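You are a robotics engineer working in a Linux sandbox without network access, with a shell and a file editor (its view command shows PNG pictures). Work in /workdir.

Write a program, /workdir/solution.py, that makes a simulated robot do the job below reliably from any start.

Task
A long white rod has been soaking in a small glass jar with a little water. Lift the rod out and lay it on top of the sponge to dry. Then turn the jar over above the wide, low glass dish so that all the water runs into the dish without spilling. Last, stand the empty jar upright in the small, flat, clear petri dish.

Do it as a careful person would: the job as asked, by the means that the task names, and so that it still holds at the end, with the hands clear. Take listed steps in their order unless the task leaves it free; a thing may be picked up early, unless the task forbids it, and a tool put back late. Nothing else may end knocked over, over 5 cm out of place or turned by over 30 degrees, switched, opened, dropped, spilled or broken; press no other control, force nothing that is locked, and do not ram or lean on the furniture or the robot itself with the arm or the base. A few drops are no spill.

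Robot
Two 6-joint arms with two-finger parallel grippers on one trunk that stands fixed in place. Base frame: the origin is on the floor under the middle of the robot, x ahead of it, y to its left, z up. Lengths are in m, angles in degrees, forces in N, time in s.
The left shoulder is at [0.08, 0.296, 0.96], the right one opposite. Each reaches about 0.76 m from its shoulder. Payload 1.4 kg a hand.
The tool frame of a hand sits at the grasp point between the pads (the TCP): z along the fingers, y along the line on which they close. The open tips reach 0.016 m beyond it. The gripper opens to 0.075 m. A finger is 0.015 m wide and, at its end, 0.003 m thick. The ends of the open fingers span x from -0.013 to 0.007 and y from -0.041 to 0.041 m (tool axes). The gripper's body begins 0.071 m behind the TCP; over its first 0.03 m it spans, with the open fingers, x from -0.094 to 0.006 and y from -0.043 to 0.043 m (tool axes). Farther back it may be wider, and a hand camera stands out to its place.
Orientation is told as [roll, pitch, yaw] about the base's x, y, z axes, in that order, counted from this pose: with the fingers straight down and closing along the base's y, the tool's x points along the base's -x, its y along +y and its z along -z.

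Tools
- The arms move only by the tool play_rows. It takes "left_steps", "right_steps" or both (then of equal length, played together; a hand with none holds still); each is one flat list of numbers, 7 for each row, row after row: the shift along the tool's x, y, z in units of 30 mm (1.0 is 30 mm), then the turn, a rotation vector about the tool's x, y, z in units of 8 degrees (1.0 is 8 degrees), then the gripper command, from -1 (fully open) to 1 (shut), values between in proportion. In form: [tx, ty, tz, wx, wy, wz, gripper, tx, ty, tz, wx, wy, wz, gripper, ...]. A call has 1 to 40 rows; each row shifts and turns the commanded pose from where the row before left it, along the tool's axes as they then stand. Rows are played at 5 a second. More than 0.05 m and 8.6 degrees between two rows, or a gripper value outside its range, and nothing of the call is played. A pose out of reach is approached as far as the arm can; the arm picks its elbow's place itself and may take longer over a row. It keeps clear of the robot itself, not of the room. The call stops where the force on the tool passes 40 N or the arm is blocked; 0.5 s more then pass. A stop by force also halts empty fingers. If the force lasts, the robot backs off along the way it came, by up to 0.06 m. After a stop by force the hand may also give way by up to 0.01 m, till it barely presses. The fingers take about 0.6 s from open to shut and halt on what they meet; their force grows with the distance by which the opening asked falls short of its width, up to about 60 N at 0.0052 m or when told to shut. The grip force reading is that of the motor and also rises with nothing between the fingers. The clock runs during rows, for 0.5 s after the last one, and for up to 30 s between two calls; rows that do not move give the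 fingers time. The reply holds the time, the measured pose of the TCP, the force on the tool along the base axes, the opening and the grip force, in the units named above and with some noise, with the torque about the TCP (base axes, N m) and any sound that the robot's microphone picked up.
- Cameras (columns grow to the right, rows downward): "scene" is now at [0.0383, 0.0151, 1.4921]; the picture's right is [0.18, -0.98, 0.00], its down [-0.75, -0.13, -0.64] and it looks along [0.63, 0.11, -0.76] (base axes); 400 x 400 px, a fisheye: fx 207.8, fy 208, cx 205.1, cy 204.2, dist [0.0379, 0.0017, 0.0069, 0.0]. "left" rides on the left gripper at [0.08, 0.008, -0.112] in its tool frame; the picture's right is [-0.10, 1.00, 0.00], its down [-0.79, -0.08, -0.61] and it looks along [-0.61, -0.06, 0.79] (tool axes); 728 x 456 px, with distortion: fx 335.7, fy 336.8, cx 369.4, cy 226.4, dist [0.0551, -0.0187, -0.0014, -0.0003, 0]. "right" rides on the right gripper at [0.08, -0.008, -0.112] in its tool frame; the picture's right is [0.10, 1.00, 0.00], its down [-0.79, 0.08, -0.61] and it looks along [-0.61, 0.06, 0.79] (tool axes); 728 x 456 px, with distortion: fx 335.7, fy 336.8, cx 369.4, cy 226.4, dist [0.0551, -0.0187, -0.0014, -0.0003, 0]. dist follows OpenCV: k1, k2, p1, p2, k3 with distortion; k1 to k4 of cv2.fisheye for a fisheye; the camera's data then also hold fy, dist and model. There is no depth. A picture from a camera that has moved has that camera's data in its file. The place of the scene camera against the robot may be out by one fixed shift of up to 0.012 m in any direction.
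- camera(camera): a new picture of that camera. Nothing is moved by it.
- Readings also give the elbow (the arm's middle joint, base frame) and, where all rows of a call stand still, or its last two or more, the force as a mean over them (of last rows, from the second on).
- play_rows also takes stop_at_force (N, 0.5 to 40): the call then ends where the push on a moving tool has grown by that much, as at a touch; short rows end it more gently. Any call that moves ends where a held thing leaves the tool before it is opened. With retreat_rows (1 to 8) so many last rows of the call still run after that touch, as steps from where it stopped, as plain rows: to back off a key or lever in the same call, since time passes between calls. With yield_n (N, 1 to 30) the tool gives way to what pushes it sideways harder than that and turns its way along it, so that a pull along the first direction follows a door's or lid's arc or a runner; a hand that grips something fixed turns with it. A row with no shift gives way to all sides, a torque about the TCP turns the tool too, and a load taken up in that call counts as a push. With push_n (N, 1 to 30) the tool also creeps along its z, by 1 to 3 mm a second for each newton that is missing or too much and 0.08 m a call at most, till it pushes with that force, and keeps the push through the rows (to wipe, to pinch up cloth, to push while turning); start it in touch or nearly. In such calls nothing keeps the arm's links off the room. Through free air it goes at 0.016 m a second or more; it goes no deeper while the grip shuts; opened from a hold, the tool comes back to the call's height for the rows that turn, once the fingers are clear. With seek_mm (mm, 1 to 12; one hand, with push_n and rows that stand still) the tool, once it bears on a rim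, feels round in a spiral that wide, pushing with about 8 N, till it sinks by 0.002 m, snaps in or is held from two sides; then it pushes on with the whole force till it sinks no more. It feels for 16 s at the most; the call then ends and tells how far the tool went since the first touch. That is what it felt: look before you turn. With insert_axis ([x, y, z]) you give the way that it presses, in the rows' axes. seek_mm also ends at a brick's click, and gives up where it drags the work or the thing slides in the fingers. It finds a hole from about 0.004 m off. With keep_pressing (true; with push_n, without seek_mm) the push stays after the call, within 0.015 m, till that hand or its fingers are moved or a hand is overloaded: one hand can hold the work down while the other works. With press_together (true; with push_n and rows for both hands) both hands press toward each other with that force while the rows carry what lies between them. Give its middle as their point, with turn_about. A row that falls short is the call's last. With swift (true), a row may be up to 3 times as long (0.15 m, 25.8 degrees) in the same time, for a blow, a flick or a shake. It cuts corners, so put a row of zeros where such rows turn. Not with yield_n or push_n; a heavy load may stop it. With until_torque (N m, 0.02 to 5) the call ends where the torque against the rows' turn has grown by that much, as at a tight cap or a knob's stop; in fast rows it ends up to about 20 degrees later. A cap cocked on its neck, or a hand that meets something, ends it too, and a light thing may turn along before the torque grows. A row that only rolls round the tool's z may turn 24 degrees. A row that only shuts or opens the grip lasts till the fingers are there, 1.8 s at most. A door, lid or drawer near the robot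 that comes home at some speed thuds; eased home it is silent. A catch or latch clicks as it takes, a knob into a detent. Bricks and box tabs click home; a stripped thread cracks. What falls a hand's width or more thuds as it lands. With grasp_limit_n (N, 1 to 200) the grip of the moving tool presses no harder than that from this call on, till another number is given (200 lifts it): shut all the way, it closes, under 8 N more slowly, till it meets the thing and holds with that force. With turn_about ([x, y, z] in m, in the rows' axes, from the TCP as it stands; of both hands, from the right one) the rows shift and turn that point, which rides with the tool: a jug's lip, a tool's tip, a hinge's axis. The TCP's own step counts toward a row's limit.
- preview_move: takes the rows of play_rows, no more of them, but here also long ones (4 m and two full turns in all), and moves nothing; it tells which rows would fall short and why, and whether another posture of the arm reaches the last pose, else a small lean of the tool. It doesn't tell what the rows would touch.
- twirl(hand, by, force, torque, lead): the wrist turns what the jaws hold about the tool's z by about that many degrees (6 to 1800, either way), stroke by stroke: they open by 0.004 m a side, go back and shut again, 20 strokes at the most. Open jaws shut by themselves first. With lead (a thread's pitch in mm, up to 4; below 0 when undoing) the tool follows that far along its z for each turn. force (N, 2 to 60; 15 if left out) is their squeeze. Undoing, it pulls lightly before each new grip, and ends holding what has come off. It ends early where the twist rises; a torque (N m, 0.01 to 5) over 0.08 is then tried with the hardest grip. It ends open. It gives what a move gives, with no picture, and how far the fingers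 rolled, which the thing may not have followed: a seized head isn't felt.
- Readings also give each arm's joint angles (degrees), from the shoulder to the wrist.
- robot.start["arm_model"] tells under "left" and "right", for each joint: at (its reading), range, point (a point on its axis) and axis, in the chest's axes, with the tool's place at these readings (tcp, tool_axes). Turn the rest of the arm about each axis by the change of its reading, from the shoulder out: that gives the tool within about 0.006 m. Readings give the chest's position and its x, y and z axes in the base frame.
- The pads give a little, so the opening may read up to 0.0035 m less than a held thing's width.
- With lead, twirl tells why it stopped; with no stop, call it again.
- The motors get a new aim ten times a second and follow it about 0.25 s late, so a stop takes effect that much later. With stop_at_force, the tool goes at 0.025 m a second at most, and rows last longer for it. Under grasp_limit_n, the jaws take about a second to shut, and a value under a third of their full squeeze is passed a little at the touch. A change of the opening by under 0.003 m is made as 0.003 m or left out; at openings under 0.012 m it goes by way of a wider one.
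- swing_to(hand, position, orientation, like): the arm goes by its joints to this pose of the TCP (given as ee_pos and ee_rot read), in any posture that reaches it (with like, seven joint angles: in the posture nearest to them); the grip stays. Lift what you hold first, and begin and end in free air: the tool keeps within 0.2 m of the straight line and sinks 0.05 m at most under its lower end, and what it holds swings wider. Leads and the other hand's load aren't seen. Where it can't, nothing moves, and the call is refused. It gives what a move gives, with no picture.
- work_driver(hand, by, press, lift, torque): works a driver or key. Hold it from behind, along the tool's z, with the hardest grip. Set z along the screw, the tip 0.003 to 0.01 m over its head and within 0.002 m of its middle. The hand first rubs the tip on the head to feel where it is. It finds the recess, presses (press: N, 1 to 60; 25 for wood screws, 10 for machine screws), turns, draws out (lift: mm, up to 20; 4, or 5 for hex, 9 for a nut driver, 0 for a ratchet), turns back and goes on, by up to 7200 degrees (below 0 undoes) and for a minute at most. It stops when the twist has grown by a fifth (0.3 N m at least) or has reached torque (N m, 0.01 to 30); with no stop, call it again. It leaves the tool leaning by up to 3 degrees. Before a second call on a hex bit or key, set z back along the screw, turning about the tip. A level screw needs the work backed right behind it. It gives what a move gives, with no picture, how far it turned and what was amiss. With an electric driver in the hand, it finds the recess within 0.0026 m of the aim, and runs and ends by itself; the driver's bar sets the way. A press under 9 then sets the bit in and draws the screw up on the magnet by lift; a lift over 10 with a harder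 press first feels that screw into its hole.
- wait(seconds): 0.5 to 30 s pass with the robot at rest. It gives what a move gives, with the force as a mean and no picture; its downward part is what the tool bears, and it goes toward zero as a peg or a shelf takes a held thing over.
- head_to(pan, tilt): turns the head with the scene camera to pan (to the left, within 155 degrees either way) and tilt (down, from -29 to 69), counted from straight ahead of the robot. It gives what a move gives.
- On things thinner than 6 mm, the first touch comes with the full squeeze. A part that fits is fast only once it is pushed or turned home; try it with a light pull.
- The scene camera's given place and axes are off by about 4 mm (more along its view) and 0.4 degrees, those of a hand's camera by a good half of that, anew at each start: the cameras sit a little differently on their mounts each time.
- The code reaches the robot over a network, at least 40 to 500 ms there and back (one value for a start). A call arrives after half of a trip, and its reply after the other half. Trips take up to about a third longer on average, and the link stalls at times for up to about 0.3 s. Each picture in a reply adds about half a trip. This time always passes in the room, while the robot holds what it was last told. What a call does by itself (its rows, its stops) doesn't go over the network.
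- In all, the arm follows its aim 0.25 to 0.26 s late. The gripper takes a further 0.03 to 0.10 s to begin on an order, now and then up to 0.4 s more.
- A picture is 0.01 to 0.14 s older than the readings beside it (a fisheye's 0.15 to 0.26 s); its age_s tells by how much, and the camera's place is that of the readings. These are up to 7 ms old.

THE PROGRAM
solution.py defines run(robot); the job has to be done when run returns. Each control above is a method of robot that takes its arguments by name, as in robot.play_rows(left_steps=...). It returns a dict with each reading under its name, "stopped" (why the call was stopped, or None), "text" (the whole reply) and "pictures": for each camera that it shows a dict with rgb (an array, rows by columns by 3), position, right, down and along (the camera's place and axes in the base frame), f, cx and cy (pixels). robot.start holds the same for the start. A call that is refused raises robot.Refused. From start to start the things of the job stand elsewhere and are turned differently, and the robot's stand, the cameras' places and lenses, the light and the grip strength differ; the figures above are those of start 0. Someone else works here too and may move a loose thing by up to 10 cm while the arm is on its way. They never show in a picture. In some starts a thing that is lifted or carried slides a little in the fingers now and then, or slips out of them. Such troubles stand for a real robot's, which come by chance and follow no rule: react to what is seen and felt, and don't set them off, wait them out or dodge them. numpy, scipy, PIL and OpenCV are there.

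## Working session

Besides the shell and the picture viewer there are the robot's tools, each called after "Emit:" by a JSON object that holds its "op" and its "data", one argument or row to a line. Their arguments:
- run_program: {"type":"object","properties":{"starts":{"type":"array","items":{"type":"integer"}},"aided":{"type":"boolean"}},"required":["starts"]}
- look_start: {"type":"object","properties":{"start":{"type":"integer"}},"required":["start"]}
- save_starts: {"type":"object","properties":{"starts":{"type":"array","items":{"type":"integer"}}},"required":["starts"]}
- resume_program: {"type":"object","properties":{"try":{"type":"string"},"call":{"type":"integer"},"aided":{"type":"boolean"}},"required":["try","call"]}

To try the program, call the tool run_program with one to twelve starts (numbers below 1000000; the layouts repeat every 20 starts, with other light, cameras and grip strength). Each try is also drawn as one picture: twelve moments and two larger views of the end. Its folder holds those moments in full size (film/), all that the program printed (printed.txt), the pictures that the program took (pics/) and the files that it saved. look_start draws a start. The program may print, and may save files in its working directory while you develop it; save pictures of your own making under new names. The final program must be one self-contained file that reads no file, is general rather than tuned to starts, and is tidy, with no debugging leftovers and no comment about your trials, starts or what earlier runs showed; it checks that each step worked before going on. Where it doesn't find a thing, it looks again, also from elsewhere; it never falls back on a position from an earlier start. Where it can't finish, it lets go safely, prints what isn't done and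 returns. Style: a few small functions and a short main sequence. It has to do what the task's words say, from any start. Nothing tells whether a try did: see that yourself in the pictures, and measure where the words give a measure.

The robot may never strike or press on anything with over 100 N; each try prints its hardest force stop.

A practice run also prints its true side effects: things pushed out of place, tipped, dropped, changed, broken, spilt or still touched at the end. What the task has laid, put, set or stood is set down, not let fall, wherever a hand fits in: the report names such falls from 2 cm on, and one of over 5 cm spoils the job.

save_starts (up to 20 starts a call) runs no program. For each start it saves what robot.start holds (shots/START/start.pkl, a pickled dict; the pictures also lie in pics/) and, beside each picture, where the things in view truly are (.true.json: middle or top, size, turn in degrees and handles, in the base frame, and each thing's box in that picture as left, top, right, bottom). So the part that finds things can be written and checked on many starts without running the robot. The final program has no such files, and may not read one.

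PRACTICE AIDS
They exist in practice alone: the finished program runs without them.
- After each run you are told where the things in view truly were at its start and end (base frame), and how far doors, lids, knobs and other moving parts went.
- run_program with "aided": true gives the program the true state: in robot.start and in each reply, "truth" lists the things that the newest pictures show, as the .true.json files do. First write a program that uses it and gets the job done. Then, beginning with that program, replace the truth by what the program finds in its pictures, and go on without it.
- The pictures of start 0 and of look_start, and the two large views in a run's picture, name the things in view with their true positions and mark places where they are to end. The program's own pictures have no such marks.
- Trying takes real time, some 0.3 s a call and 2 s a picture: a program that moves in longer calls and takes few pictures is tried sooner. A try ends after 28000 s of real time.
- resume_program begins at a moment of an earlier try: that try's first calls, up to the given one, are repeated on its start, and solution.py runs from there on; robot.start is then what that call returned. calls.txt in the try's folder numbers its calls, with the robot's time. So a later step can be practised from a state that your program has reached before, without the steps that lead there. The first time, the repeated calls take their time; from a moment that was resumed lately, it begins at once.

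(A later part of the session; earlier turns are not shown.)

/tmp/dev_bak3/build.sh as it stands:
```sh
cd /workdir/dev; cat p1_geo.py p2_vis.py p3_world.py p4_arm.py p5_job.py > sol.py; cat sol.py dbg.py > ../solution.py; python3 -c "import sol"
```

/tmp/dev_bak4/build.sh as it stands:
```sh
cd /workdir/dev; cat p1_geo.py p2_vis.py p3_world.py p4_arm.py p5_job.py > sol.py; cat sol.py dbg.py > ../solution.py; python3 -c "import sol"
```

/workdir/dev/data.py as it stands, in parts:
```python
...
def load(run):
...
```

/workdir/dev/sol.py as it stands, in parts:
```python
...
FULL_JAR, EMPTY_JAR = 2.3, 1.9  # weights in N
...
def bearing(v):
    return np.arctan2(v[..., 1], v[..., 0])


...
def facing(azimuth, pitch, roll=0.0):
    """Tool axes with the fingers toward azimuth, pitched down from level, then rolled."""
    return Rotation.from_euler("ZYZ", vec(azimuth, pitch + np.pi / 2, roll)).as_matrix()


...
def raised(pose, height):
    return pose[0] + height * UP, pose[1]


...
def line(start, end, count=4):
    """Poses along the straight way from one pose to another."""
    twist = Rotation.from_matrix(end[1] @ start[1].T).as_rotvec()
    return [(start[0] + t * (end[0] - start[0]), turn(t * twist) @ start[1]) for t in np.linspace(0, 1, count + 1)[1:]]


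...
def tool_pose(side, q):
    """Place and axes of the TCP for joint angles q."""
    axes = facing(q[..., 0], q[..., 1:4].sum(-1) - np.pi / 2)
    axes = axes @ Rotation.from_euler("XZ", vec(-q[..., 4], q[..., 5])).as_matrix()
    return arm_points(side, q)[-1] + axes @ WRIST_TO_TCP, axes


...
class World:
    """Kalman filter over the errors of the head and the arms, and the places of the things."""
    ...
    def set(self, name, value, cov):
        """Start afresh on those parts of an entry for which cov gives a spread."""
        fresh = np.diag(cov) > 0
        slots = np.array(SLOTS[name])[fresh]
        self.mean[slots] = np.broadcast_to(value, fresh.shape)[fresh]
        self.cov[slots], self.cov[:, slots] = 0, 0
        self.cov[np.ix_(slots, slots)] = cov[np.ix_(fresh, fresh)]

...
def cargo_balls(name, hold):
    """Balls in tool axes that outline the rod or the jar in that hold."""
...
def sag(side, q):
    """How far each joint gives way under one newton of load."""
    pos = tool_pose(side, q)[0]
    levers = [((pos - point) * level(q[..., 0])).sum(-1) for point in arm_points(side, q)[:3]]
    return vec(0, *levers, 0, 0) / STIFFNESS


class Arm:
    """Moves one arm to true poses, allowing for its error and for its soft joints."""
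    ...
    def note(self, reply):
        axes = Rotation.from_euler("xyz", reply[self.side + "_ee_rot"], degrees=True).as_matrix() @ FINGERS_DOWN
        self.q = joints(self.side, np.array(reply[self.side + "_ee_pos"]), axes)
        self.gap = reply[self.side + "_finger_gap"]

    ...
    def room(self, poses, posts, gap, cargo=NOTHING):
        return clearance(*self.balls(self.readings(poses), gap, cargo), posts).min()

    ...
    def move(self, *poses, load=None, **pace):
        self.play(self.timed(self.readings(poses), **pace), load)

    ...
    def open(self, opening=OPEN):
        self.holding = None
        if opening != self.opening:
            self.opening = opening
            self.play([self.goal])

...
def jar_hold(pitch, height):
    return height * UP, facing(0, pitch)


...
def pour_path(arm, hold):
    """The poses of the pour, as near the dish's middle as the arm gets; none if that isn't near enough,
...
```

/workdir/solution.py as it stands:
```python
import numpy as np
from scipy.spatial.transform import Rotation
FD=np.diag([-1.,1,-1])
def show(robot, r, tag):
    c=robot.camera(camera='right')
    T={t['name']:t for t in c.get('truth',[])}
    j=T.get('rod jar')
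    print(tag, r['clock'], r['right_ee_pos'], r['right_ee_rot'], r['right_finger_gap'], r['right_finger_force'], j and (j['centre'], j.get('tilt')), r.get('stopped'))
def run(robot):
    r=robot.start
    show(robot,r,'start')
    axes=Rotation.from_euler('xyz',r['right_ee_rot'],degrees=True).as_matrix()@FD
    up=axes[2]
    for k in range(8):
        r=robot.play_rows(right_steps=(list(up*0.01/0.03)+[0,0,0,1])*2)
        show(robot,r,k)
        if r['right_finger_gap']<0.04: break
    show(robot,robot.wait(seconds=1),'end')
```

Emit:
{"op": "resume_program", "data": {
  "try": "060_start1001",
  "call": 67,
  "aided": true
}}

```text
start 1001: the program ran to its end; ended at 190 s after 19 calls; force stops 0; side effects: rod jar is still touched; picture: runs/063_start1001/film.png
truly, at the start (base frame, m): white stirring rod middle [0.651, -0.029, 0.98], turned -45.0 degrees; sponge middle [0.513, 0.01, 0.896]; rod jar middle [0.636, -0.014, 0.935], turned -45.0 degrees; crystallising dish middle [0.59, 0.185, 0.922], turned -127.0 degrees; petri dish middle [0.652, -0.175, 0.887], turned -57.0 degrees; lab wipes box middle [0.545, 0.468, 1.051], turned -56.0 degrees; masking tape roll middle [0.771, -0.255, 0.904], turned -45.0 degrees
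truly, at the end (base frame, m): white stirring rod middle [0.511, 0.016, 0.916], turned -148.0 degrees; sponge middle [0.513, 0.01, 0.896]; rod jar middle [0.626, -0.02, 1.06], turned -45.0 degrees; crystallising dish middle [0.59, 0.185, 0.922], turned -127.0 degrees; petri dish middle [0.652, -0.175, 0.887], turned -57.0 degrees; lab wipes box middle [0.545, 0.468, 1.051], turned -56.0 degrees
start 175.6 [0.6329, -0.0086, 0.9895] [4.4, -58.7, 21.7] 0.0627 59.0 ([0.637, -0.014, 0.984], 1) None
0 177.2 [0.6311, -0.0092, 1.0062] [4.4, -58.5, 21.7] 0.0627 59.1 ([0.635, -0.015, 1.001], 1) None
1 178.8 [0.6299, -0.011, 1.0416] [4.7, -59.9, 21.4] 0.0627 58.9 ([0.634, -0.016, 1.038], 0) None
2 180.4 [0.6294, -0.0103, 1.063] [4.7, -60.1, 21.5] 0.0627 59.0 ([0.633, -0.016, 1.059], 1) None
3 182.0 [0.6284, -0.0114, 1.0881] [4.8, -60.9, 21.3] 0.0627 58.9 ([0.628, -0.019, 1.065], 1) None
4 183.4 [0.628, -0.0117, 1.0827] [4.6, -59.5, 21.5] 0.0627 59.0 ([0.626, -0.019, 1.074], 0) None
5 184.8 [0.6275, -0.012, 1.0731] [4.4, -58.1, 21.7] 0.0627 58.4 ([0.627, -0.019, 1.062], 2) None
6 186.2 [0.6266, -0.012, 1.0603] [4.1, -56.2, 22.0] 0.0627 59.5 ([0.627, -0.019, 1.057], 2) None
7 187.7 [0.6258, -0.0128, 1.0717] [4.3, -57.5, 21.8] 0.0627 58.9 ([0.626, -0.02, 1.06], 2) None
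end 189.8 [0.626, -0.0126, 1.0692] [4.2, -57.2, 21.8] 0.0627 59.2 ([0.626, -0.02, 1.06], 2) None
```

```bash
cd /workdir/dev; cat sl3.py; cat ds.py | head -60; python3 sl3.py ../runs/05[1567]_start* ../runs/061_start* 2>&1 | cut -c1-200 | tail -60
```

```text
"""changes of the jar's place in the hand between calls, in the jar's frame (outward, left, up)"""
import sys,os
from ds import *
for d in sys.argv[1:]:
    last=None;out=''
    for r in records(d,True):
        side=[s for s in('left','right') if r['holds'][s][0]=='jar']
        if not side or r['gap'][side[0]]>.068 or r['gap'][side[0]]<.06: last=None;continue
        s=side[0]
        if r['name']!='play_rows' or not any(t['name']=='rod jar' for t in r['reply'].get('truth',[])): continue
        if last is None: e=world(r)[s];h=r['holds'][s][1]
        pos,axes=carrier(r,s)(e);fr=axes@h[1].T
        c=(np.array(r['T']['jar']['centre'])-pos)@fr*1e3;tl=np.degrees(np.arccos(fr[2,2]))
        if last is not None and np.abs(c-last[0]).max()>6.5:
            out+=' %d%s%s t%s/%.0f'%(r['n'],[x for x in r['stack'] if x in('lift_jar','pour','hover','set_down','lower','find','run','_run','empty_jar','put_jar_in_petri_dish','let_go')][0][:2],(c-last[0]).round().astype(int).tolist(),r['T']['jar']['tilt'],tl)
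        last=c,
    if out: print(d[8:].replace('_start','.'),out.replace(', ',','))
"""records: one per picture of the logged runs (new program)"""
import pickle,glob,re,numpy as np,sol
from sol import *
NM={'sponge':'sponge','jar':'rod jar','dish':'crystallising dish','petri dish':'petri dish','rod':'white stirring rod'}
def qof(r,side):
    axes=Rotation.from_euler("xyz",r[side+"_ee_rot"],degrees=True).as_matrix()@FINGERS_DOWN
    return joints(side,np.array(r[side+"_ee_pos"]),axes)
def records(d,every=False):
    st,L=pickle.load(open(d+'/log.pkl','rb'))
    q={};gap={};T={}
    def note(r):
        for side in ('left','right'):
            if side+'_ee_pos' in r: q[side]=qof(r,side);gap[side]=r[side+'_finger_gap']
        for t in r.get('truth',[]):
            for k,n in NM.items():
                if t['name']==n: T[k]=t
    note(st);home=dict(q)
    for i,e in enumerate(L):
        note(e['reply'])
        if e['name']=='camera' or every:
            c=e['args'].get('camera'); nxt=L[min(i+1,len(L)-1)]
            yield dict(home=home,run=d,n=e['n'],name=e['name'],cam=c,pic=e['reply']['pictures'][c] if c else None,q=q.get(c),qs=dict(q),gap=dict(gap),stack=e['stack'],mean=e['mean'],cov=e['cov'],mean2=nxt['mean'],cov2=nxt['cov'],known=e['known'],known2=nxt['known'],holds=e['holds'],holds2=nxt['holds'],T=dict(T),reply=e['reply'])
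def world(r,after=False):
    w=World();assert len(r['mean'])>=36;w.mean[:]=r['mean2' if after else 'mean'][:36];w.cov[:]=r['cov2' if after else 'cov'][:36,:36];w.known=set(r['known2' if after else 'known']);return w
def draw(v,outline,g,im=None,col=(255,0,0),scale=1):
    im=np.ascontiguousarray(v.lens['rgb'] if im is None else im).copy()
    if im.shape[0]==v.lens['rgb'].shape[0] and scale>1: im=cv2.resize(im,None,fx=scale,fy=scale,interpolation=cv2.INTER_CUBIC)
    for u in v.trace(outline,g[None])[0][0]:
        if np.isfinite(u).all() and abs(u).max()<1e4: cv2.circle(im,(int(round((u[0]+.5)*scale-.5)),int(round((u[1]+.5)*scale-.5))),1,col,-1)
    return im
def up(v,im): return im if v.name=='scene' else im[::-1,::-1]

def carrier(r,side=None):
    side=side or r['cam'];q=r['qs'][side];h=r['home'][side]
    def f(e):
        p,a=tool_pose(side,q+e);return p+tool_pose(side,h)[0]-tool_pose(side,h+e)[0],a
    return f
def view(r):
    if r['cam']=='scene': return View('scene',r['pic'],partial(nudged,(np.array(r['pic']['position']),np.eye(3))))
    return View(r['cam'],r['pic'],carrier(r))
051.11  66po[5,1,7] t46/46 68po[0,-7,2] t97/97 69po[5,-7,0] t135/135 71po[-6,11,-8] t8/7 72fi[0,-4,-9] t14/17 130fi[3,-3,-11] t14/19
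051.13  62po[0,8,6] t45/45 64po[2,-3,8] t97/98 67po[-4,-1,-17] t3/4 68fi[1,-2,10] t20/20
051.14  70po[3,-8,4] t135/135 72po[-9,5,-12] t2/3
051.2  73po[-8,2,-10] t0/3
051.26  65li[-10,2,-51] t3/0 85po[-3,-1,-11] t7/4 87po[4,7,2] t45/45 91po[7,-6,-3] t134/135 93po[-13,4,-8] t6/4 134fi[-2,-5,-15] t19/21 137ho[-1,3,10] t2/3 194fi[2,-8,-2] t20/20
051.7  72po[-4,-9,-2] t7/8
055.100  61li[-11,0,-48] t2/0 91po[2,-8,4] t137/136 93po[-3,8,-12] t10/10
055.102  75po[-7,0,-9] t3/3
055.106  70po[-2,3,-7] t5/3 72fi[2,0,-11] t15/20 76po[4,-8,6] t45/44 79po[-5,-7,-10] t96/97 80po[6,-7,-1] t119/119 82po[-5,18,4] t8/2 83fi[-1,-1,-8] t15/22 86ho[1,-2,8] t4/3 144fi[-3,2,-7] t20/20 228f
055.107  69po[-4,-1,-7] t8/8
055.108  75po[-8,0,-6] t9/9
055.109  74po[-10,5,-6] t6/6
055.115  71fi[1,4,-7] t13/20
055.117  82po[8,1,2] t100/100 85po[-15,-8,-11] t1/0
055.118  65li[-11,1,-30] t3/0 73po[-10,8,-8] t4/4 77ho[2,3,-8] t4/1 131fi[-1,-2,-8] t17/21 195li[-2,0,-46] t1/0 216ho[2,3,-10] t3/1 248fi[2,-3,-7] t16/21
055.119  63po[5,3,8] t45/45 65po[3,-10,2] t98/98 68po[-11,13,-14] t3/3
056.115  76fi[3,1,-9] t13/20
056.118  70po[-8,7,-23] t14/3
056.119  67po[6,1,9] t45/45 70po[1,-10,-2] t98/99 73po[-14,12,-16] t4/4 74fi[0,-7,3] t19/20 90lo[0,0,-7] t1/0 97ho[0,3,-8] t1/0
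056.122  72po[-1,-1,-8] t3/3
056.125  64po[0,8,2] t46/46 66po[7,-3,1] t93/93 70po[-8,-2,-8] t9/10
056.146  68po[6,4,9] t45/45 71po[0,-10,4] t99/99 72po[7,-8,-3] t135/136 74po[-14,14,-10] t4/4 75fi[5,-8,1] t19/19
057.157  68po[3,16,1] t44/45 70po[7,7,11] t96/99 73po[-7,-24,-19] t1/0 74fi[6,3,7] t23/23
057.162  73po[1,-9,-6] t3/3
061.1001  68po[2,7,2] t45/45 73po[-3,-2,-15] t11/3
061.1004  66po[-2,4,-14] t6/4 73po[-11,9,-7] t12/3
061.1007  69po[0,2,-7] t8/8 76po[-5,3,-9] t11/8
```

```bash
cd /workdir/dev; cat p1_geo.py
```

```text
"""Lay the rod on the sponge, empty the jar into the wide dish, stand the jar in the petri dish.

The arm's readings are some degrees off, so every picture is matched against the known
shapes of the things; a Kalman filter learns their places and the arm's error together.
Lengths are in m; angles are in radians unless a name or a docstring says degrees.
"""
import itertools
from collections import namedtuple
from functools import partial

import cv2
import numpy as np
from scipy.ndimage import map_coordinates
from scipy.optimize import least_squares
from scipy.spatial.transform import Rotation

DEG = np.pi / 180
UP = np.array([0.0, 0.0, 1.0])

TABLE = 0.88
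JAR_R, JAR_H, JAR_FLOOR, WALL = 0.033, 0.110, 0.008, 0.003
DISH_R, DISH_H, DISH_FLOOR = 0.100, 0.085, 0.004
PETRI_R, PETRI_H, PETRI_FLOOR = 0.044, 0.014, 0.004
SPONGE_HALF, SPONGE_H, SCOURER = np.array([0.046, 0.031]), 0.032, 0.007
ROD_R, ROD_HALF, ROD_LEAN = 0.004, 0.100, 26 * DEG
FULL_JAR, EMPTY_JAR = 2.3, 1.9  # weights in N

ARM_BASE = {"left": np.array([0.06, 0.3, 0.96]), "right": np.array([0.06, -0.3, 0.96])}
SHOULDER, UPPER_ARM, FOREARM, FOREARM_BEND, WRIST = 0.02, 0.264, 0.2522, 13.76 * DEG, 0.074
WRIST_TO_TCP = np.array([0.044, 0.0, 0.1663])
JOINT_LOW = np.array([-140, -85, 28, -83, -83, -117]) * DEG  # the arm gives way if told to straighten its elbow
JOINT_HIGH = np.array([140, 115, 170, 83, 83, 117]) * DEG
STIFFNESS = np.array([80.0, 75.0, 75.0, 9.5, 9.5, 9.5])
FRICTION = np.array([0.1, 0.7, 0.45, 0.55, 0.25, 0.2]) * DEG
JOINT_ERROR = np.array([0, 0.8, -0.2, 1.5, 0, 0]) * DEG  # true less read angle, until pictures tell better
JOINT_DOUBT = np.array([0.6, 0.6, 0.6, 2.7, 1.8, 2.4]) * DEG
OPEN, PADS_GIVE = 0.075, 0.0035
FINGERS_DOWN = np.diag([-1.0, 1.0, -1.0])


class Trouble(Exception):
    """A step didn't work."""


class Impasse(Trouble):
    """A step can't be done by this arm or with this hold."""


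def need(condition, complaint, kind=Trouble):
    if not condition:
        raise kind(complaint)


# ---------------------------------------------------------------- geometry
# A pose is the place and the axes of the TCP; a hold is such a pose in a held thing's own frame.

def vec(*parts):
    """Stack broadcastable components along a new last axis."""
    return np.stack(np.broadcast_arrays(*parts), -1)


def unit(v):
    return v / (np.linalg.norm(v, axis=-1, keepdims=True) + 1e-12)


def level(azimuth):
    return vec(np.cos(azimuth), np.sin(azimuth), 0.0)


def bearing(v):
    return np.arctan2(v[..., 1], v[..., 0])


def at(xy, height=0.0):
    """The point at that height above a place on the table."""
    return vec(xy[..., 0], xy[..., 1], TABLE + height)


def turn(rotvec):
    return Rotation.from_rotvec(rotvec).as_matrix()


def facing(azimuth, pitch, roll=0.0):
    """Tool axes with the fingers toward azimuth, pitched down from level, then rolled."""
    return Rotation.from_euler("ZYZ", vec(azimuth, pitch + np.pi / 2, roll)).as_matrix()


def placed(point, frame, hold):
    """The pose for a hold on a thing that is at that point with those axes."""
    return point + frame @ hold[0], frame @ hold[1]


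def raised(pose, height):
    return pose[0] + height * UP, pose[1]


def backed(pose, distance):
    return pose[0] - distance * pose[1][:, 2], pose[1]


def nudged(pose, errors):
    """The pose shifted by the first three errors and turned by the last three."""
    return pose[0] + errors[..., :3], turn(errors[..., 3:]) @ pose[1]


def line(start, end, count=4):
    """Poses along the straight way from one pose to another."""
    twist = Rotation.from_matrix(end[1] @ start[1].T).as_rotvec()
    return [(start[0] + t * (end[0] - start[0]), turn(t * twist) @ start[1]) for t in np.linspace(0, 1, count + 1)[1:]]


def arm_points(side, q):
    """Shoulder, elbow, wrist hinge and wrist centre for joint angles q."""
    out = level(q[..., 0])
    fore = q[..., 1] + q[..., 2] - np.pi / 2
    points = [ARM_BASE[side] + SHOULDER * out]
    for length, pitch in ((UPPER_ARM, q[..., 1] - np.pi / 2), (FOREARM, fore - FOREARM_BEND),
                          (WRIST, fore + q[..., 3])):
        points.append(points[-1] + length * (np.cos(pitch)[..., None] * out - np.sin(pitch)[..., None] * UP))
    return points


def tool_pose(side, q):
    """Place and axes of the TCP for joint angles q."""
    axes = facing(q[..., 0], q[..., 1:4].sum(-1) - np.pi / 2)
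    axes = axes @ Rotation.from_euler("XZ", vec(-q[..., 4], q[..., 5])).as_matrix()
    return arm_points(side, q)[-1] + axes @ WRIST_TO_TCP, axes


def joints(side, pos, axes):
    """Joint angles for a pose of the TCP; the arm is stretched where the pose is too far."""
    wrist = pos - axes @ WRIST_TO_TCP - ARM_BASE[side]
    azimuth, fingers = bearing(wrist), axes[:, 2]
    out, across = level(azimuth), level(azimuth + np.pi / 2)
    pitch = np.arctan2(-fingers[2], fingers @ out)
    ahead, above = wrist @ out - SHOULDER - WRIST * np.cos(pitch), wrist[2] + WRIST * np.sin(pitch)
    span = np.hypot(ahead, above)
    inner = [np.arccos(np.clip((a * a + span * span - b * b) / (2 * a * span), -1, 1))
             for a, b in ((UPPER_ARM, FOREARM), (FOREARM, UPPER_ARM))]
    shoulder = np.pi / 2 - np.arctan2(above, ahead) - inner[0]
    elbow = inner[0] + inner[1] + FOREARM_BEND
    unrolled = facing(azimuth, pitch)[:, 0]
    roll = np.arctan2(axes[:, 0] @ np.cross(fingers, unrolled), axes[:, 0] @ unrolled)
    return np.array([azimuth, shoulder, elbow, pitch + np.pi / 2 - shoulder - elbow,
                     np.arcsin(np.clip(fingers @ across, -1, 1)), roll])


def within_limits(q):
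    """Joint angles that the arm can take steadily; it falls short of too far a pose without sinking."""
    lack = np.maximum(JOINT_LOW[2] + 3 * DEG - q[..., 2:3], 0)
    return np.clip(q + lack * [0, -0.5, 1, -0.5, 0, 0], JOINT_LOW, JOINT_HIGH)
```

```bash
cd /workdir/dev; cat mkres.py; cat t_far.py; cat build.sh; for s in 1001 1004 1007; do python3 - <<EOF
import json
for n in (0,):
    import glob
    fs=sorted(glob.glob('/workdir/runs/060_start$s/pics/*_right.json'))
    print(len(fs))
EOF
done
```

```text
"""mkres.py RUN CALL side file: a solution.py that takes up the logged state after that call and runs test(arm, arms) of the file"""
import sys,base64
from aim import *
run_,n,side,f=sys.argv[1],int(sys.argv[2]),sys.argv[3],sys.argv[4]
d='../runs/'+run_
st,L=pickle.load(open(d+'/log.pkl','rb'))
e=L[n]  # state noted after call n+1 is the state before its reply was used
A={s:qof(st,s) for s in('left','right')};Q=dict(A);G={'left':-1,'right':-1}
for x in L[:n]:
    for s in Q:
        if s+'_ee_pos' in x['reply']: Q[s]=qof(x['reply'],s)
for x,s,qa,q,lo,dp in aims(d):
    if x['n']<=n: A[s]=qa;G[s]=x['args'][s+'_steps'][-1]
keep={k:v for k,v in st.items() if k.startswith(('left_','right_'))}
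S=dict(mean=e['mean'].tolist(),cov=e['cov'].tolist(),known=list(e['known']),aim={s:A[s].tolist() for s in A},q={s:Q[s].tolist() for s in Q},grip=G,start=keep,holds={s:(h[0],h[1] and [x.tolist() for x in h[1]]) for s,h in e['holds'].items()})
open('../solution.py','w').write(open('sol.py').read()+open('dbg.py').read()+'\n_ST=%r\n'%S+open(f).read()+'''
def _run(robot):
    world=World();world.mean[:]=_ST['mean'];world.cov[:]=_ST['cov'];world.known=set(_ST['known'])
    now=robot.start;robot.start=_ST['start']
    arms=[Arm(robot,world,s) for s in (%r,%r)]
    arms[0].other,arms[1].other=arms[1],arms[0]
    for a in arms:
        a.q=a.goal=a.last_viewed=np.array(_ST['q'][a.side]);a.aim=np.array(_ST['aim'][a.side]);a.opening=(1-_ST['grip'][a.side])*OPEN/2
        a.holding,h=_ST['holds'][a.side];a.hold=h and tuple(np.array(x) for x in h);a.gap=a.first_gap=now.get(a.side+'_finger_gap',.075)
    test(arms[0],arms)
'''%(side,'left' if side=='right' else 'right'))
def test(arm, arms):
    arm.world.jar_is_full = False
    achieve(arms, jar_is_in_petri_dish, put_jar_in_petri_dish)
    park(arms[0])
cd /workdir/dev; python3 - <<'P'
import re
s=''.join(open(f).read() for f in ('p1_geo.py','p2_vis.py','p3_world.py','p4_arm.py','p5_job.py'))
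s=re.sub(r'\n{2,}(# -{20,})',r'\n\n\n\1',s);s=re.sub(r'\n{4,}','\n\n\n',s).rstrip('\n')+'\n'
open('sol.py','w').write(s)
P
cat sol.py dbg.py > ../solution.py; python3 -c "import sol"
104
96
82
```

```bash
cd /workdir/dev; cat > mkres2.py <<'EOF'
"""mkres2.py file: for resuming an unlogged try after its lift; takes the belief from the logged try of the same start"""
import sys
from ds import *
ST={}
for s in (1001,1004,1007):
    st,L=pickle.load(open('../runs/061_start%d/log.pkl'%s,'rb'))
    e=next(x for x in L if 'pour' in x['stack'])
    ST[s]=dict(mean=e['mean'].tolist(),cov=e['cov'].tolist(),known=list(e['known']),start={k:v for k,v in st.items() if k.startswith(('left_','right_'))},hold=[x.tolist() for x in e['holds']['right'][1]])
    print(s,np.round(ST[s]['hold'][0],3),np.degrees(-np.arcsin(e['holds']['right'][1][1][2,2])))
open('../solution.py','w').write(open('sol.py').read()+open('dbg.py').read()+'\n_ST=%r\n'%ST+open(sys.argv[1]).read()+'''
def _run(robot):
    now=robot.start
    S=min(_ST.values(),key=lambda S:np.abs(np.subtract(S['start']['left_ee_pos'],now['left_ee_pos'])).sum())
    world=World();world.mean[:]=S['mean'];world.cov[:]=S['cov'];world.known=set(S['known'])
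    robot.start=S['start']
    arms=[Arm(robot,world,s) for s in ('right','left')]
    arms[0].other,arms[1].other=arms[1],arms[0]
    a=arms[0];a.note(now);a.goal=a.last_viewed=a.q;a.load=FULL_JAR;a.opening=0.0;a.aim=a.q-a.load*sag('right',a.q)
    a.holding='jar';a.first_gap=a.gap
    pos,axes=a.pose(a.q);a.hold=jar_hold(-np.arcsin(axes[2,2]),S['hold'][0][2])
    test(a,arms)
''')
EOF
cat > t_up.py <<'EOF'
def rep(arm, tag):
    c=arm.robot.camera(camera='scene'); c=arm.robot.camera(camera='right'); j=_S[0].T.get('rod jar')
    print(tag,'hand',arm.pose(arm.q)[0],'gap',arm.gap,'jar',j['centre'],j.get('tilt'))
def test(arm, arms):
    pose=arm.pose(arm.q); print('hand',pose[0],'hold',arm.hold[0])
    try: arm.move(*line(pose,raised(pose,0.17),8),speed=0.05)
    except Trouble as t: pass
    rep(arm,'end')
EOF
sh build.sh; python3 mkres2.py t_up.py
```

```text
1001 [0.    0.    0.045] 33.999999999999986
1004 [0.    0.    0.045] 33.999999999999986
1007 [0.    0.    0.065] 38.5
```

Emit:
{"op": "resume_program", "data": {
  "try": "060_start1001",
  "call": 67,
  "aided": true
}}

```text
start 1001: the program ran to its end; ended at 182 s after 4 calls; force stops 0; side effects: rod jar tipped; spilled 41 ml or g; rod jar was dropped, not set down; something was spilt; picture: runs/064_start1001/film.png
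truly, at the start (base frame, m): white stirring rod middle [0.651, -0.029, 0.98], turned -45.0 degrees; sponge middle [0.513, 0.01, 0.896]; rod jar middle [0.636, -0.014, 0.935], turned -45.0 degrees; crystallising dish middle [0.59, 0.185, 0.922], turned -127.0 degrees; petri dish middle [0.652, -0.175, 0.887], turned -57.0 degrees; lab wipes box middle [0.545, 0.468, 1.051], turned -56.0 degrees; masking tape roll middle [0.771, -0.255, 0.904], turned -45.0 degrees
truly, at the end (base frame, m): white stirring rod middle [0.511, 0.016, 0.916], turned -148.0 degrees; sponge middle [0.513, 0.01, 0.896]; rod jar middle [0.715, -0.079, 0.912], turned -103.0 degrees; crystallising dish middle [0.59, 0.185, 0.922], turned -127.0 degrees; petri dish middle [0.652, -0.175, 0.887], turned -57.0 degrees; lab wipes box middle [0.545, 0.468, 1.051], turned -56.0 degrees; masking tape roll middle [0.771, -0.255, 0.904], turned -45.0 degrees
hand [ 0.639 -0.013  0.98 ] hold [0.    0.    0.045]
trouble at 2 the right arm stopped: the jar slipped out
end hand [ 0.599 -0.034  1.134] gap 0.0 jar [0.715, -0.079, 0.912] 90
```

Emit:
{"op": "resume_program", "data": {
  "try": "060_start1004",
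  "call": 67,
  "aided": true
}}

```text
start 1004: the program ran to its end; ended at 179 s after 4 calls; force stops 0; side effects: rod jar tipped; spilled 45 ml or g; rod jar was dropped, not set down; something was spilt; picture: runs/065_start1004/film.png
truly, at the start (base frame, m): white stirring rod middle [0.651, -0.029, 0.98], turned -45.0 degrees; sponge middle [0.501, 0.001, 0.896]; rod jar middle [0.636, -0.014, 0.935], turned -45.0 degrees; crystallising dish middle [0.596, 0.185, 0.922], turned 30.0 degrees; petri dish middle [0.553, -0.177, 0.887], turned 48.0 degrees; lab wipes box middle [0.545, 0.468, 1.051], turned -56.0 degrees; masking tape roll middle [0.771, -0.255, 0.904], turned -45.0 degrees
truly, at the end (base frame, m): white stirring rod middle [0.501, 0.0, 0.916], turned 50.0 degrees; sponge middle [0.501, 0.001, 0.896]; rod jar middle [0.812, -0.034, 0.912], turned -24.0 degrees; crystallising dish middle [0.595, 0.193, 0.922], turned 32.0 degrees; petri dish middle [0.553, -0.177, 0.887], turned 48.0 degrees; lab wipes box middle [0.545, 0.468, 1.051], turned -56.0 degrees; masking tape roll middle [0.771, -0.255, 0.904], turned -45.0 degrees
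hand [ 0.637 -0.019  0.977] hold [0.    0.    0.045]
trouble at 2 the right arm stopped: the jar slipped out
end hand [ 0.628 -0.023  1.073] gap 0.0 jar [0.815, -0.035, 0.913] 91
```

Emit:
{"op": "resume_program", "data": {
  "try": "060_start1007",
  "call": 69,
  "aided": true
}}

```text
start 1007: the program ran to its end; ended at 166 s after 4 calls; force stops 0; side effects: none; picture: runs/066_start1007/film.png
truly, at the start (base frame, m): white stirring rod middle [0.651, -0.029, 0.98], turned -45.0 degrees; sponge middle [0.532, -0.124, 0.896]; rod jar middle [0.636, -0.014, 0.935], turned -45.0 degrees; crystallising dish middle [0.562, 0.18, 0.922], turned -45.0 degrees; petri dish middle [0.674, -0.172, 0.887], turned 118.0 degrees; lab wipes box middle [0.545, 0.468, 1.051], turned -56.0 degrees; masking tape roll middle [0.771, -0.255, 0.904], turned -45.0 degrees
truly, at the end (base frame, m): white stirring rod middle [0.531, -0.12, 0.916], turned -168.0 degrees; sponge middle [0.532, -0.124, 0.896]; rod jar middle [0.607, -0.019, 0.935], turned -48.0 degrees; crystallising dish middle [0.562, 0.18, 0.922], turned -45.0 degrees; petri dish middle [0.674, -0.172, 0.887], turned 118.0 degrees; lab wipes box middle [0.545, 0.468, 1.051], turned -56.0 degrees
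hand [ 0.629 -0.02   0.999] hold [0.    0.    0.065]
trouble at 2 the right arm stopped: the jar slipped out
end hand [ 0.616 -0.029  1.05 ] gap 0.0 jar [0.607, -0.019, 0.935] 0
```

```bash
cd /workdir/dev; cat > t_up2.py <<'EOF'
def test(arm, arms):
    pose=arm.pose(arm.q); print('hand',pose[0],'hold',arm.hold[0])
    robot=arm.robot
    axes=tool_pose('right',arm.q)[1]
    for k in range(30):
        r=robot.play_rows(right_steps=list(axes[2]*0.006/0.03)+[0,0,0,1])
        j=[t for t in r.get('truth',[]) if t['name']=='rod jar']
        print(k,r['clock'],r['right_ee_pos'],r['right_finger_gap'],r['right_finger_force'],r['right_contact_force'],j and (j[0]['centre'],j[0].get('tilt')),r['stopped'])
        if r['right_finger_gap']<0.04: break
EOF
python3 mkres2.py t_up2.py
```

```text
1001 [0.    0.    0.045] 33.999999999999986
1004 [0.    0.    0.045] 33.999999999999986
1007 [0.    0.    0.065] 38.5
```

Emit:
{"op": "resume_program", "data": {
  "try": "060_start1004",
  "call": 67,
  "aided": true
}}

```text
start 1004: the program ran to its end; ended at 182 s after 7 calls; force stops 0; side effects: rod jar tipped; spilled 45 ml or g; something was spilt; picture: runs/067_start1004/film.png
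truly, at the start (base frame, m): white stirring rod middle [0.651, -0.029, 0.98], turned -45.0 degrees; sponge middle [0.501, 0.001, 0.896]; rod jar middle [0.636, -0.014, 0.935], turned -45.0 degrees; crystallising dish middle [0.596, 0.185, 0.922], turned 30.0 degrees; petri dish middle [0.553, -0.177, 0.887], turned 48.0 degrees; lab wipes box middle [0.545, 0.468, 1.051], turned -56.0 degrees; masking tape roll middle [0.771, -0.255, 0.904], turned -45.0 degrees
truly, at the end (base frame, m): white stirring rod middle [0.501, 0.0, 0.916], turned 50.0 degrees; sponge middle [0.501, 0.001, 0.896]; rod jar middle [0.726, 0.012, 0.912], turned -75.0 degrees; crystallising dish middle [0.596, 0.185, 0.922], turned 30.0 degrees; petri dish middle [0.553, -0.177, 0.887], turned 48.0 degrees; lab wipes box middle [0.545, 0.468, 1.051], turned -56.0 degrees
hand [ 0.637 -0.019  0.977] hold [0.    0.    0.045]
0 175.2 [0.6352, -0.0163, 0.9755] 0.0631 54.0 [-4.7, -2.1, -5.6] ([0.635, -0.015, 0.987], 1) None
1 176.2 [0.636, -0.0161, 0.9841] 0.0631 53.2 [-1.1, -0.4, -3.9] ([0.635, -0.015, 0.995], 1) None
2 177.1 [0.636, -0.0165, 0.9919] 0.0631 53.3 [-4.1, -2.4, -5.3] ([0.635, -0.015, 1.003], 1) None
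3 178.1 [0.6355, -0.0169, 1.0008] 0.0631 53.6 [-5.5, -2.0, -6.5] ([0.635, -0.015, 1.012], 0) None
4 179.1 [0.6352, -0.0172, 1.0087] 0.0631 53.9 [-10.5, -5.5, -6.5] ([0.634, -0.015, 1.021], 0) None
5 180.0 [0.6345, -0.0172, 1.0175] 0.0631 53.2 [-9.3, -4.4, -5.1] ([0.634, -0.015, 1.029], 0) None
6 181.7 [0.6388, -0.0143, 1.036] 0.0 37.7 [3.2, 1.6, 0.6] ([0.726, 0.013, 0.912], 90) stopped in row 1 (right hand): the held thing left the tool; the commanded pose is now the measured one
```

```bash
cd /workdir; ls runs/067_start1004/film runs/065_start1004/film; cat runs/067_start1004/calls.txt | tail
```

```text
runs/065_start1004/film:
00_0s.png
01_16s.png
02_32s.png
03_52s.png
04_65s.png
05_77s.png
06_93s.png
07_107s.png
08_121s.png
09_158s.png
10_177s.png
11_179s.png

runs/067_start1004/film:
00_171s.png
01_171s.png
02_171s.png
03_180s.png
04_180s.png
05_180s.png
06_180s.png
07_180s.png
08_180s.png
09_182s.png
10_182s.png
11_182s.png
65 168.1 s play_rows
66 170.9 s play_rows
67 174.3 s play_rows
68 175.2 s play_rows
69 176.2 s play_rows
70 177.1 s play_rows
71 178.1 s play_rows
72 179.1 s play_rows
73 180.0 s play_rows
74 181.7 s play_rows
```

View /workdir/runs/067_start1004/film.png

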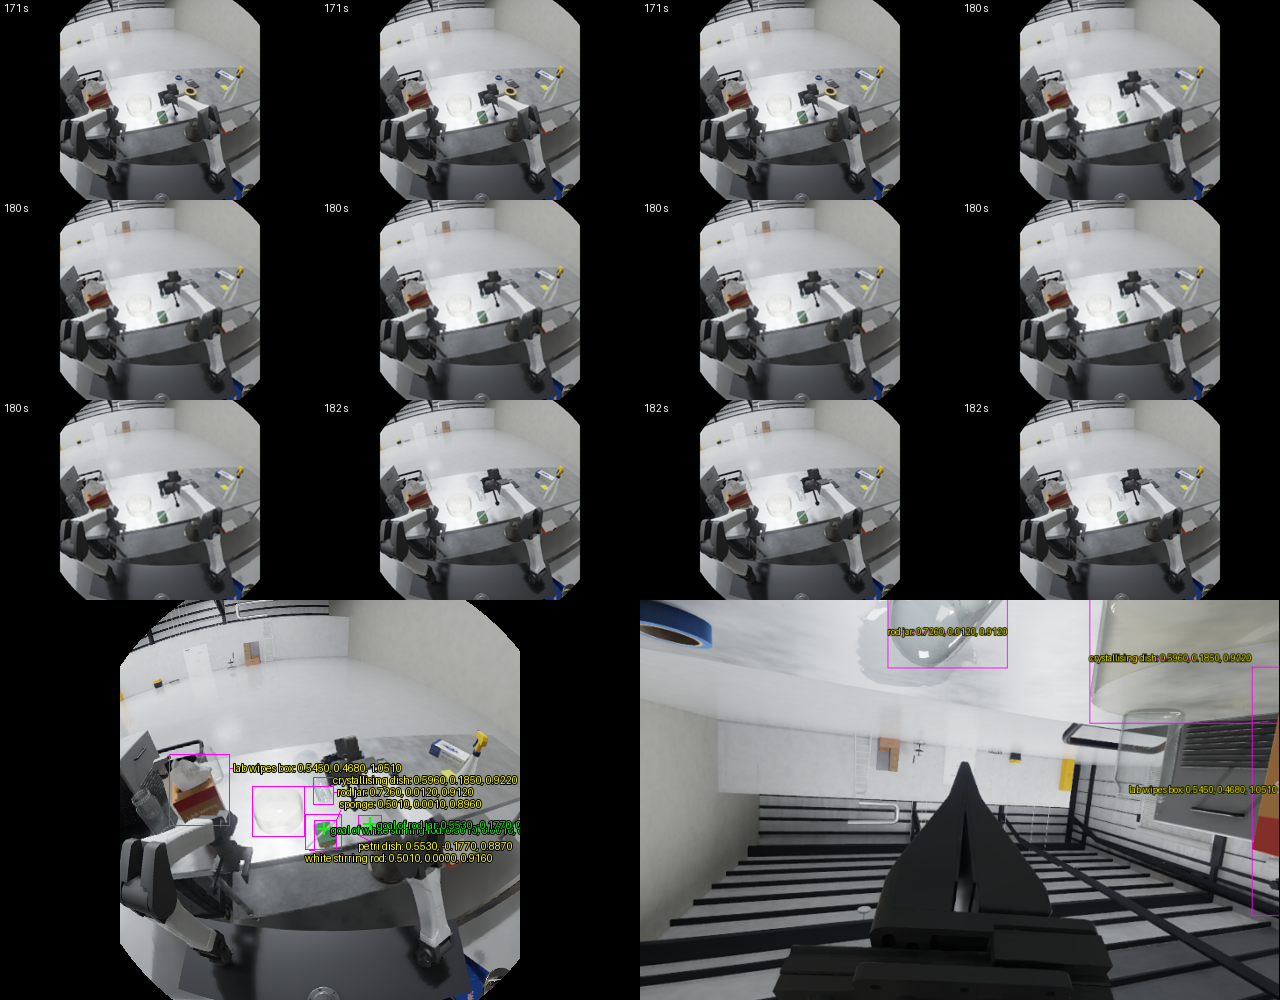

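```bash
cd /workdir/dev; cat > t_up3.py <<'EOF'
def test(arm, arms):
    pose=arm.pose(arm.q); print('hand',pose[0],'hold',arm.hold[0])
    robot=arm.robot
    axes=tool_pose('right',arm.q)[1]
    g=1-2*GAP/OPEN
    def show(k,r):
        j=[t for t in r.get('truth',[]) if t['name']=='rod jar']
        print(k,r['clock'],r['right_ee_pos'],r['right_finger_gap'],r['right_finger_force'],r['right_contact_force'],j and (j[0]['centre'],j[0].get('tilt')),r['stopped'])
    show('g',robot.play_rows(right_steps=[0,0,0,0,0,0,g]*3))
    for k in range(7):
        r=robot.play_rows(right_steps=(list(axes[2]*0.006/0.03)+[0,0,0,g])*3)
        show(k,r)
        if r['stopped'] or r['right_finger_gap']<GAP+.0003: break
    robot.camera(camera='right'); show('e',robot.wait(seconds=1))
GAP=0.0625
EOF
python3 mkres2.py t_up3.py
```

```text
1001 [0.    0.    0.045] 33.999999999999986
1004 [0.    0.    0.045] 33.999999999999986
1007 [0.    0.    0.065] 38.5
```

Emit:
{"op": "resume_program", "data": {
  "try": "060_start1004",
  "call": 67,
  "aided": true
}}

```text
start 1004: the program ran to its end; ended at 187 s after 10 calls; force stops 0; side effects: rod jar is still touched; picture: runs/068_start1004/film.png
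truly, at the start (base frame, m): white stirring rod middle [0.651, -0.029, 0.98], turned -45.0 degrees; sponge middle [0.501, 0.001, 0.896]; rod jar middle [0.636, -0.014, 0.935], turned -45.0 degrees; crystallising dish middle [0.596, 0.185, 0.922], turned 30.0 degrees; petri dish middle [0.553, -0.177, 0.887], turned 48.0 degrees; lab wipes box middle [0.545, 0.468, 1.051], turned -56.0 degrees; masking tape roll middle [0.771, -0.255, 0.904], turned -45.0 degrees
truly, at the end (base frame, m): white stirring rod middle [0.501, 0.0, 0.916], turned 50.0 degrees; sponge middle [0.501, 0.001, 0.896]; rod jar middle [0.631, -0.017, 1.078], turned -44.0 degrees; crystallising dish middle [0.596, 0.185, 0.922], turned 30.0 degrees; petri dish middle [0.553, -0.177, 0.887], turned 48.0 degrees; lab wipes box middle [0.545, 0.468, 1.051], turned -56.0 degrees
hand [ 0.637 -0.019  0.977] hold [0.    0.    0.045]
g 175.6 [0.6362, -0.0162, 0.9739] 0.0634 8.1 [6.4, 1.2, -0.7] ([0.636, -0.015, 0.985], 1) None
0 177.0 [0.6358, -0.0168, 0.9916] 0.0634 7.5 [-10.9, -4.9, -7.2] ([0.635, -0.015, 1.003], 1) None
1 178.4 [0.6349, -0.0171, 1.0199] 0.0634 7.4 [-1.4, -1.1, -3.4] ([0.634, -0.015, 1.032], 0) None
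2 179.8 [0.6349, -0.0176, 1.0387] 0.0634 7.7 [6.8, 3.8, -1.8] ([0.634, -0.015, 1.05], 0) None
3 181.0 [0.6329, -0.0184, 1.0434] 0.0634 8.0 [-5.9, -3.4, -3.2] ([0.634, -0.015, 1.057], 0) None
4 182.1 [0.6299, -0.0197, 1.055] 0.0634 7.3 [-4.9, -2.3, -1.3] ([0.632, -0.016, 1.07], 1) None
5 183.3 [0.6293, -0.0196, 1.0587] 0.0634 7.2 [-4.5, -1.9, -2.2] ([0.632, -0.016, 1.071], 1) None
6 184.4 [0.6273, -0.0204, 1.0628] 0.0634 7.4 [-1.9, -1.5, -2.1] ([0.631, -0.017, 1.078], 1) None
e 186.6 [0.6274, -0.0204, 1.0628] 0.0634 7.5 [-0.5, -0.3, -0.9] ([0.631, -0.017, 1.078], 1) None
```

```bash
cd /workdir/dev; cat > t_up4.py <<'EOF'
def test(arm, arms):
    robot=arm.robot
    axes=tool_pose('right',arm.q)[1]
    g=1-2*GAP/OPEN
    def show(k,r):
        j=[t for t in r.get('truth',[]) if t['name']=='rod jar']
        print(k,r['clock'],r['right_ee_pos'],r['right_finger_gap'],r['right_finger_force'],j and (j[0]['centre'],j[0].get('tilt')),r['stopped'])
    show('g',robot.play_rows(right_steps=[0,0,0,0,0,0,g]*4,**KW))
    for k in range(8):
        r=robot.play_rows(right_steps=(list(axes[2]*0.008/0.03)+[0,0,0,g])*3)
        show(k,r)
        if r['stopped'] or r['right_finger_gap']<GAP+.0003: break
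    robot.camera(camera='right'); show('e',robot.wait(seconds=1))
GAP=0.0625;KW={}
EOF
python3 mkres2.py t_up4.py
```

```text
1001 [0.    0.    0.045] 33.999999999999986
1004 [0.    0.    0.045] 33.999999999999986
1007 [0.    0.    0.065] 38.5
```

Emit:
{"op": "resume_program", "data": {
  "try": "060_start1004",
  "call": 64,
  "aided": true
}}

```text
start 1004: the program ran to its end; ended at 177 s after 8 calls; force stops 0; side effects: rod jar tipped; spilled 46 ml or g; rod jar was dropped, not set down; something was spilt; picture: runs/069_start1004/film.png
truly, at the start (base frame, m): white stirring rod middle [0.651, -0.029, 0.98], turned -45.0 degrees; sponge middle [0.501, 0.001, 0.896]; rod jar middle [0.636, -0.014, 0.935], turned -45.0 degrees; crystallising dish middle [0.596, 0.185, 0.922], turned 30.0 degrees; petri dish middle [0.553, -0.177, 0.887], turned 48.0 degrees; lab wipes box middle [0.545, 0.468, 1.051], turned -56.0 degrees; masking tape roll middle [0.771, -0.255, 0.904], turned -45.0 degrees
truly, at the end (base frame, m): white stirring rod middle [0.501, 0.0, 0.916], turned 50.0 degrees; sponge middle [0.501, 0.001, 0.896]; rod jar middle [0.679, 0.054, 0.912], turned -33.0 degrees; crystallising dish middle [0.596, 0.185, 0.922], turned 30.0 degrees; petri dish middle [0.553, -0.177, 0.887], turned 48.0 degrees; lab wipes box middle [0.545, 0.468, 1.051], turned -56.0 degrees
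g 168.1 [0.6369, -0.0151, 0.9222] 0.0638 10.0 ([0.637, -0.015, 0.935], 0) None
0 169.5 [0.6295, -0.0197, 0.9243] 0.0634 8.0 ([0.629, -0.018, 0.935], 1) None
1 170.8 [0.6277, -0.0206, 0.9449] 0.0634 8.1 ([0.627, -0.019, 0.955], 2) None
2 172.2 [0.6287, -0.02, 0.9746] 0.0634 8.0 ([0.628, -0.018, 0.986], 1) None
3 173.6 [0.6294, -0.0197, 0.9997] 0.0634 8.3 ([0.629, -0.018, 1.011], 1) None
4 175.1 [0.6335, -0.0177, 1.028] 0.0619 0.0 ([0.679, 0.056, 0.913], 90) stopped in row 3 (right hand): the held thing left the tool; the commanded pose is now the measured one
e 177.3 [0.6333, -0.0184, 1.0242] 0.0619 0.2 ([0.679, 0.054, 0.912], 91) None
```

```bash
cd /workdir/dev; tail -12 ../runs/068_start1004/calls.txt; cat > t_up5.py <<'EOF'
def test(arm, arms):
    robot=arm.robot
    def show(k,r):
        j=[t for t in r.get('truth',[]) if t['name']=='rod jar']
        print(k,r['clock'],r['right_ee_pos'],r['right_finger_gap'],r['right_finger_force'],j and (j[0]['centre'],j[0].get('tilt')),r['stopped'])
    show('e',robot.wait(seconds=.5))
    show('g',robot.play_rows(right_steps=[0,0,0,0,0,0,-1]*4))
    robot.camera(camera='right'); show('e',robot.wait(seconds=1))
EOF
python3 mkres2.py t_up5.py
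```

```text
66 170.9 s play_rows
67 174.3 s play_rows
68 175.6 s play_rows
69 177.0 s play_rows
70 178.4 s play_rows
71 179.8 s play_rows
72 181.0 s play_rows
73 182.1 s play_rows
74 183.3 s play_rows
75 184.4 s play_rows
76 184.7 s camera
77 186.6 s wait
1001 [0.    0.    0.045] 33.999999999999986
1004 [0.    0.    0.045] 33.999999999999986
1007 [0.    0.    0.065] 38.5
```

Emit:
{"op": "resume_program", "data": {
  "try": "068_start1004",
  "call": 70,
  "aided": true
}}

```text
start 1004: the program ran to its end; ended at 184 s after 4 calls; force stops 0; side effects: rod jar tipped; spilled 36 ml or g; rod jar was dropped, not set down; something was spilt; picture: runs/070_start1004/film.png
truly, at the start (base frame, m): white stirring rod middle [0.651, -0.029, 0.98], turned -45.0 degrees; sponge middle [0.501, 0.001, 0.896]; rod jar middle [0.636, -0.014, 0.935], turned -45.0 degrees; crystallising dish middle [0.596, 0.185, 0.922], turned 30.0 degrees; petri dish middle [0.553, -0.177, 0.887], turned 48.0 degrees; lab wipes box middle [0.545, 0.468, 1.051], turned -56.0 degrees; masking tape roll middle [0.771, -0.255, 0.904], turned -45.0 degrees
truly, at the end (base frame, m): white stirring rod middle [0.507, 0.003, 0.916], turned -149.0 degrees; sponge middle [0.5, 0.0, 0.896]; rod jar middle [0.685, -0.147, 0.912], turned 143.0 degrees; crystallising dish middle [0.596, 0.185, 0.922], turned 30.0 degrees; petri dish middle [0.55, -0.203, 0.887], turned 49.0 degrees; lab wipes box middle [0.545, 0.468, 1.051], turned -56.0 degrees
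e 180.3 [0.6281, -0.0201, 1.0068] 0.0625 51.9 ([0.627, -0.019, 1.015], 2) None
g 182.1 [0.6338, -0.0173, 1.0143] 0.0745 0.0 ([0.662, -0.128, 0.913], 90) None
e 184.2 [0.6338, -0.0173, 1.0144] 0.0745 0.1 ([0.685, -0.147, 0.912], 91) None
```

```bash
cd /workdir/dev; cat > t_low.py <<'EOF'
def rep(arm, tag):
    j=_S[0].T.get('rod jar')
    print(tag,'hand',arm.pose(arm.q)[0],'gap',arm.gap,'jar',j['centre'],j.get('tilt'))
def test(arm, arms):
    w=arm.world; pose=arm.pose(arm.q); print('hand',pose[0],'hold',arm.hold[0])
    path=pour_path(arm,arm.hold); goal=path[0]
    print('goal',goal[0])
    pose=(np.r_[pose[0][:2],TABLE+arm.hold[0][2]+0.05],pose[1])
    way=line(pose,(np.r_[goal[0][:2],pose[0][2]],facing(bearing(goal[1][:,2]),-np.arcsin(pose[1][2,2]))),40)
    posts=[p for p in w.posts() if p[2]>.09 and p[2]<1]
    ok=list(itertools.takewhile(lambda p:arm.room([p],posts,2*JAR_R,cargo_balls('jar',arm.hold))>0.012,way))
    print(len(ok),ok[-1][0])
    try:
        arm.move(*ok,speed=0.05); rep(arm,'beside')
        arm.move(*line(ok[-1],(np.r_[ok[-1][0][:2],goal[0][2]],goal[1])),speed=0.05); rep(arm,'up')
        arm.move(goal,speed=0.05); rep(arm,'over')
    except Trouble as t: pass
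    arm.robot.camera(camera='right');rep(arm,'end')
EOF
python3 mkres2.py t_low.py
```

```text
1001 [0.    0.    0.045] 33.999999999999986
1004 [0.    0.    0.045] 33.999999999999986
1007 [0.    0.    0.065] 38.5
```

Emit:
{"op": "resume_program", "data": {
  "try": "060_start1004",
  "call": 67,
  "aided": true
}}

```text
start 1004: the program ran to its end; ended at 182 s after 4 calls; force stops 0; side effects: rod jar tipped; spilled 44 ml or g; something was spilt; picture: runs/071_start1004/film.png
truly, at the start (base frame, m): white stirring rod middle [0.651, -0.029, 0.98], turned -45.0 degrees; sponge middle [0.501, 0.001, 0.896]; rod jar middle [0.636, -0.014, 0.935], turned -45.0 degrees; crystallising dish middle [0.596, 0.185, 0.922], turned 30.0 degrees; petri dish middle [0.553, -0.177, 0.887], turned 48.0 degrees; lab wipes box middle [0.545, 0.468, 1.051], turned -56.0 degrees; masking tape roll middle [0.771, -0.255, 0.904], turned -45.0 degrees
truly, at the end (base frame, m): white stirring rod middle [0.501, 0.0, 0.916], turned 50.0 degrees; sponge middle [0.501, 0.001, 0.896]; rod jar middle [0.695, 0.066, 0.913], turned -71.0 degrees; crystallising dish middle [0.596, 0.185, 0.922], turned 30.0 degrees; petri dish middle [0.553, -0.177, 0.887], turned 48.0 degrees; lab wipes box middle [0.545, 0.468, 1.051], turned -56.0 degrees
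hand [ 0.637 -0.019  0.977] hold [0.    0.    0.045]
goal [0.537 0.107 1.076]
13 [0.605 0.022 0.975]
beside hand [0.606 0.021 0.974] gap 0.0631 jar [0.604, 0.025, 0.982] 1
trouble at 3 the right arm stopped: the jar slipped out
end hand [0.61  0.027 1.06 ] gap 0.0 jar [0.695, 0.066, 0.913] 90
```

Emit:
{"op": "resume_program", "data": {
  "try": "060_start1001",
  "call": 67,
  "aided": true
}}

```text
start 1001: the program ran to its end; ended at 189 s after 5 calls; force stops 0; side effects: rod jar tipped; picture: runs/072_start1001/film.png
truly, at the start (base frame, m): white stirring rod middle [0.651, -0.029, 0.98], turned -45.0 degrees; sponge middle [0.513, 0.01, 0.896]; rod jar middle [0.636, -0.014, 0.935], turned -45.0 degrees; crystallising dish middle [0.59, 0.185, 0.922], turned -127.0 degrees; petri dish middle [0.652, -0.175, 0.887], turned -57.0 degrees; lab wipes box middle [0.545, 0.468, 1.051], turned -56.0 degrees; masking tape roll middle [0.771, -0.255, 0.904], turned -45.0 degrees
truly, at the end (base frame, m): white stirring rod middle [0.511, 0.016, 0.916], turned -148.0 degrees; sponge middle [0.513, 0.01, 0.896]; rod jar middle [0.605, 0.204, 0.916], turned -28.0 degrees; crystallising dish middle [0.591, 0.187, 0.922], turned -127.0 degrees; petri dish middle [0.652, -0.175, 0.887], turned -57.0 degrees; lab wipes box middle [0.545, 0.468, 1.051], turned -56.0 degrees
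hand [ 0.639 -0.013  0.98 ] hold [0.    0.    0.045]
goal [0.546 0.125 1.077]
12 [0.611 0.028 0.975]
beside hand [0.611 0.027 0.974] gap 0.0627 jar [0.609, 0.026, 0.979] 1
up hand [0.611 0.029 1.083] gap 0.0627 jar [0.605, 0.029, 1.087] 3
trouble at 4 the right arm stopped: the jar slipped out
end hand [0.552 0.123 1.087] gap 0.0 jar [0.605, 0.203, 0.916] 91
```

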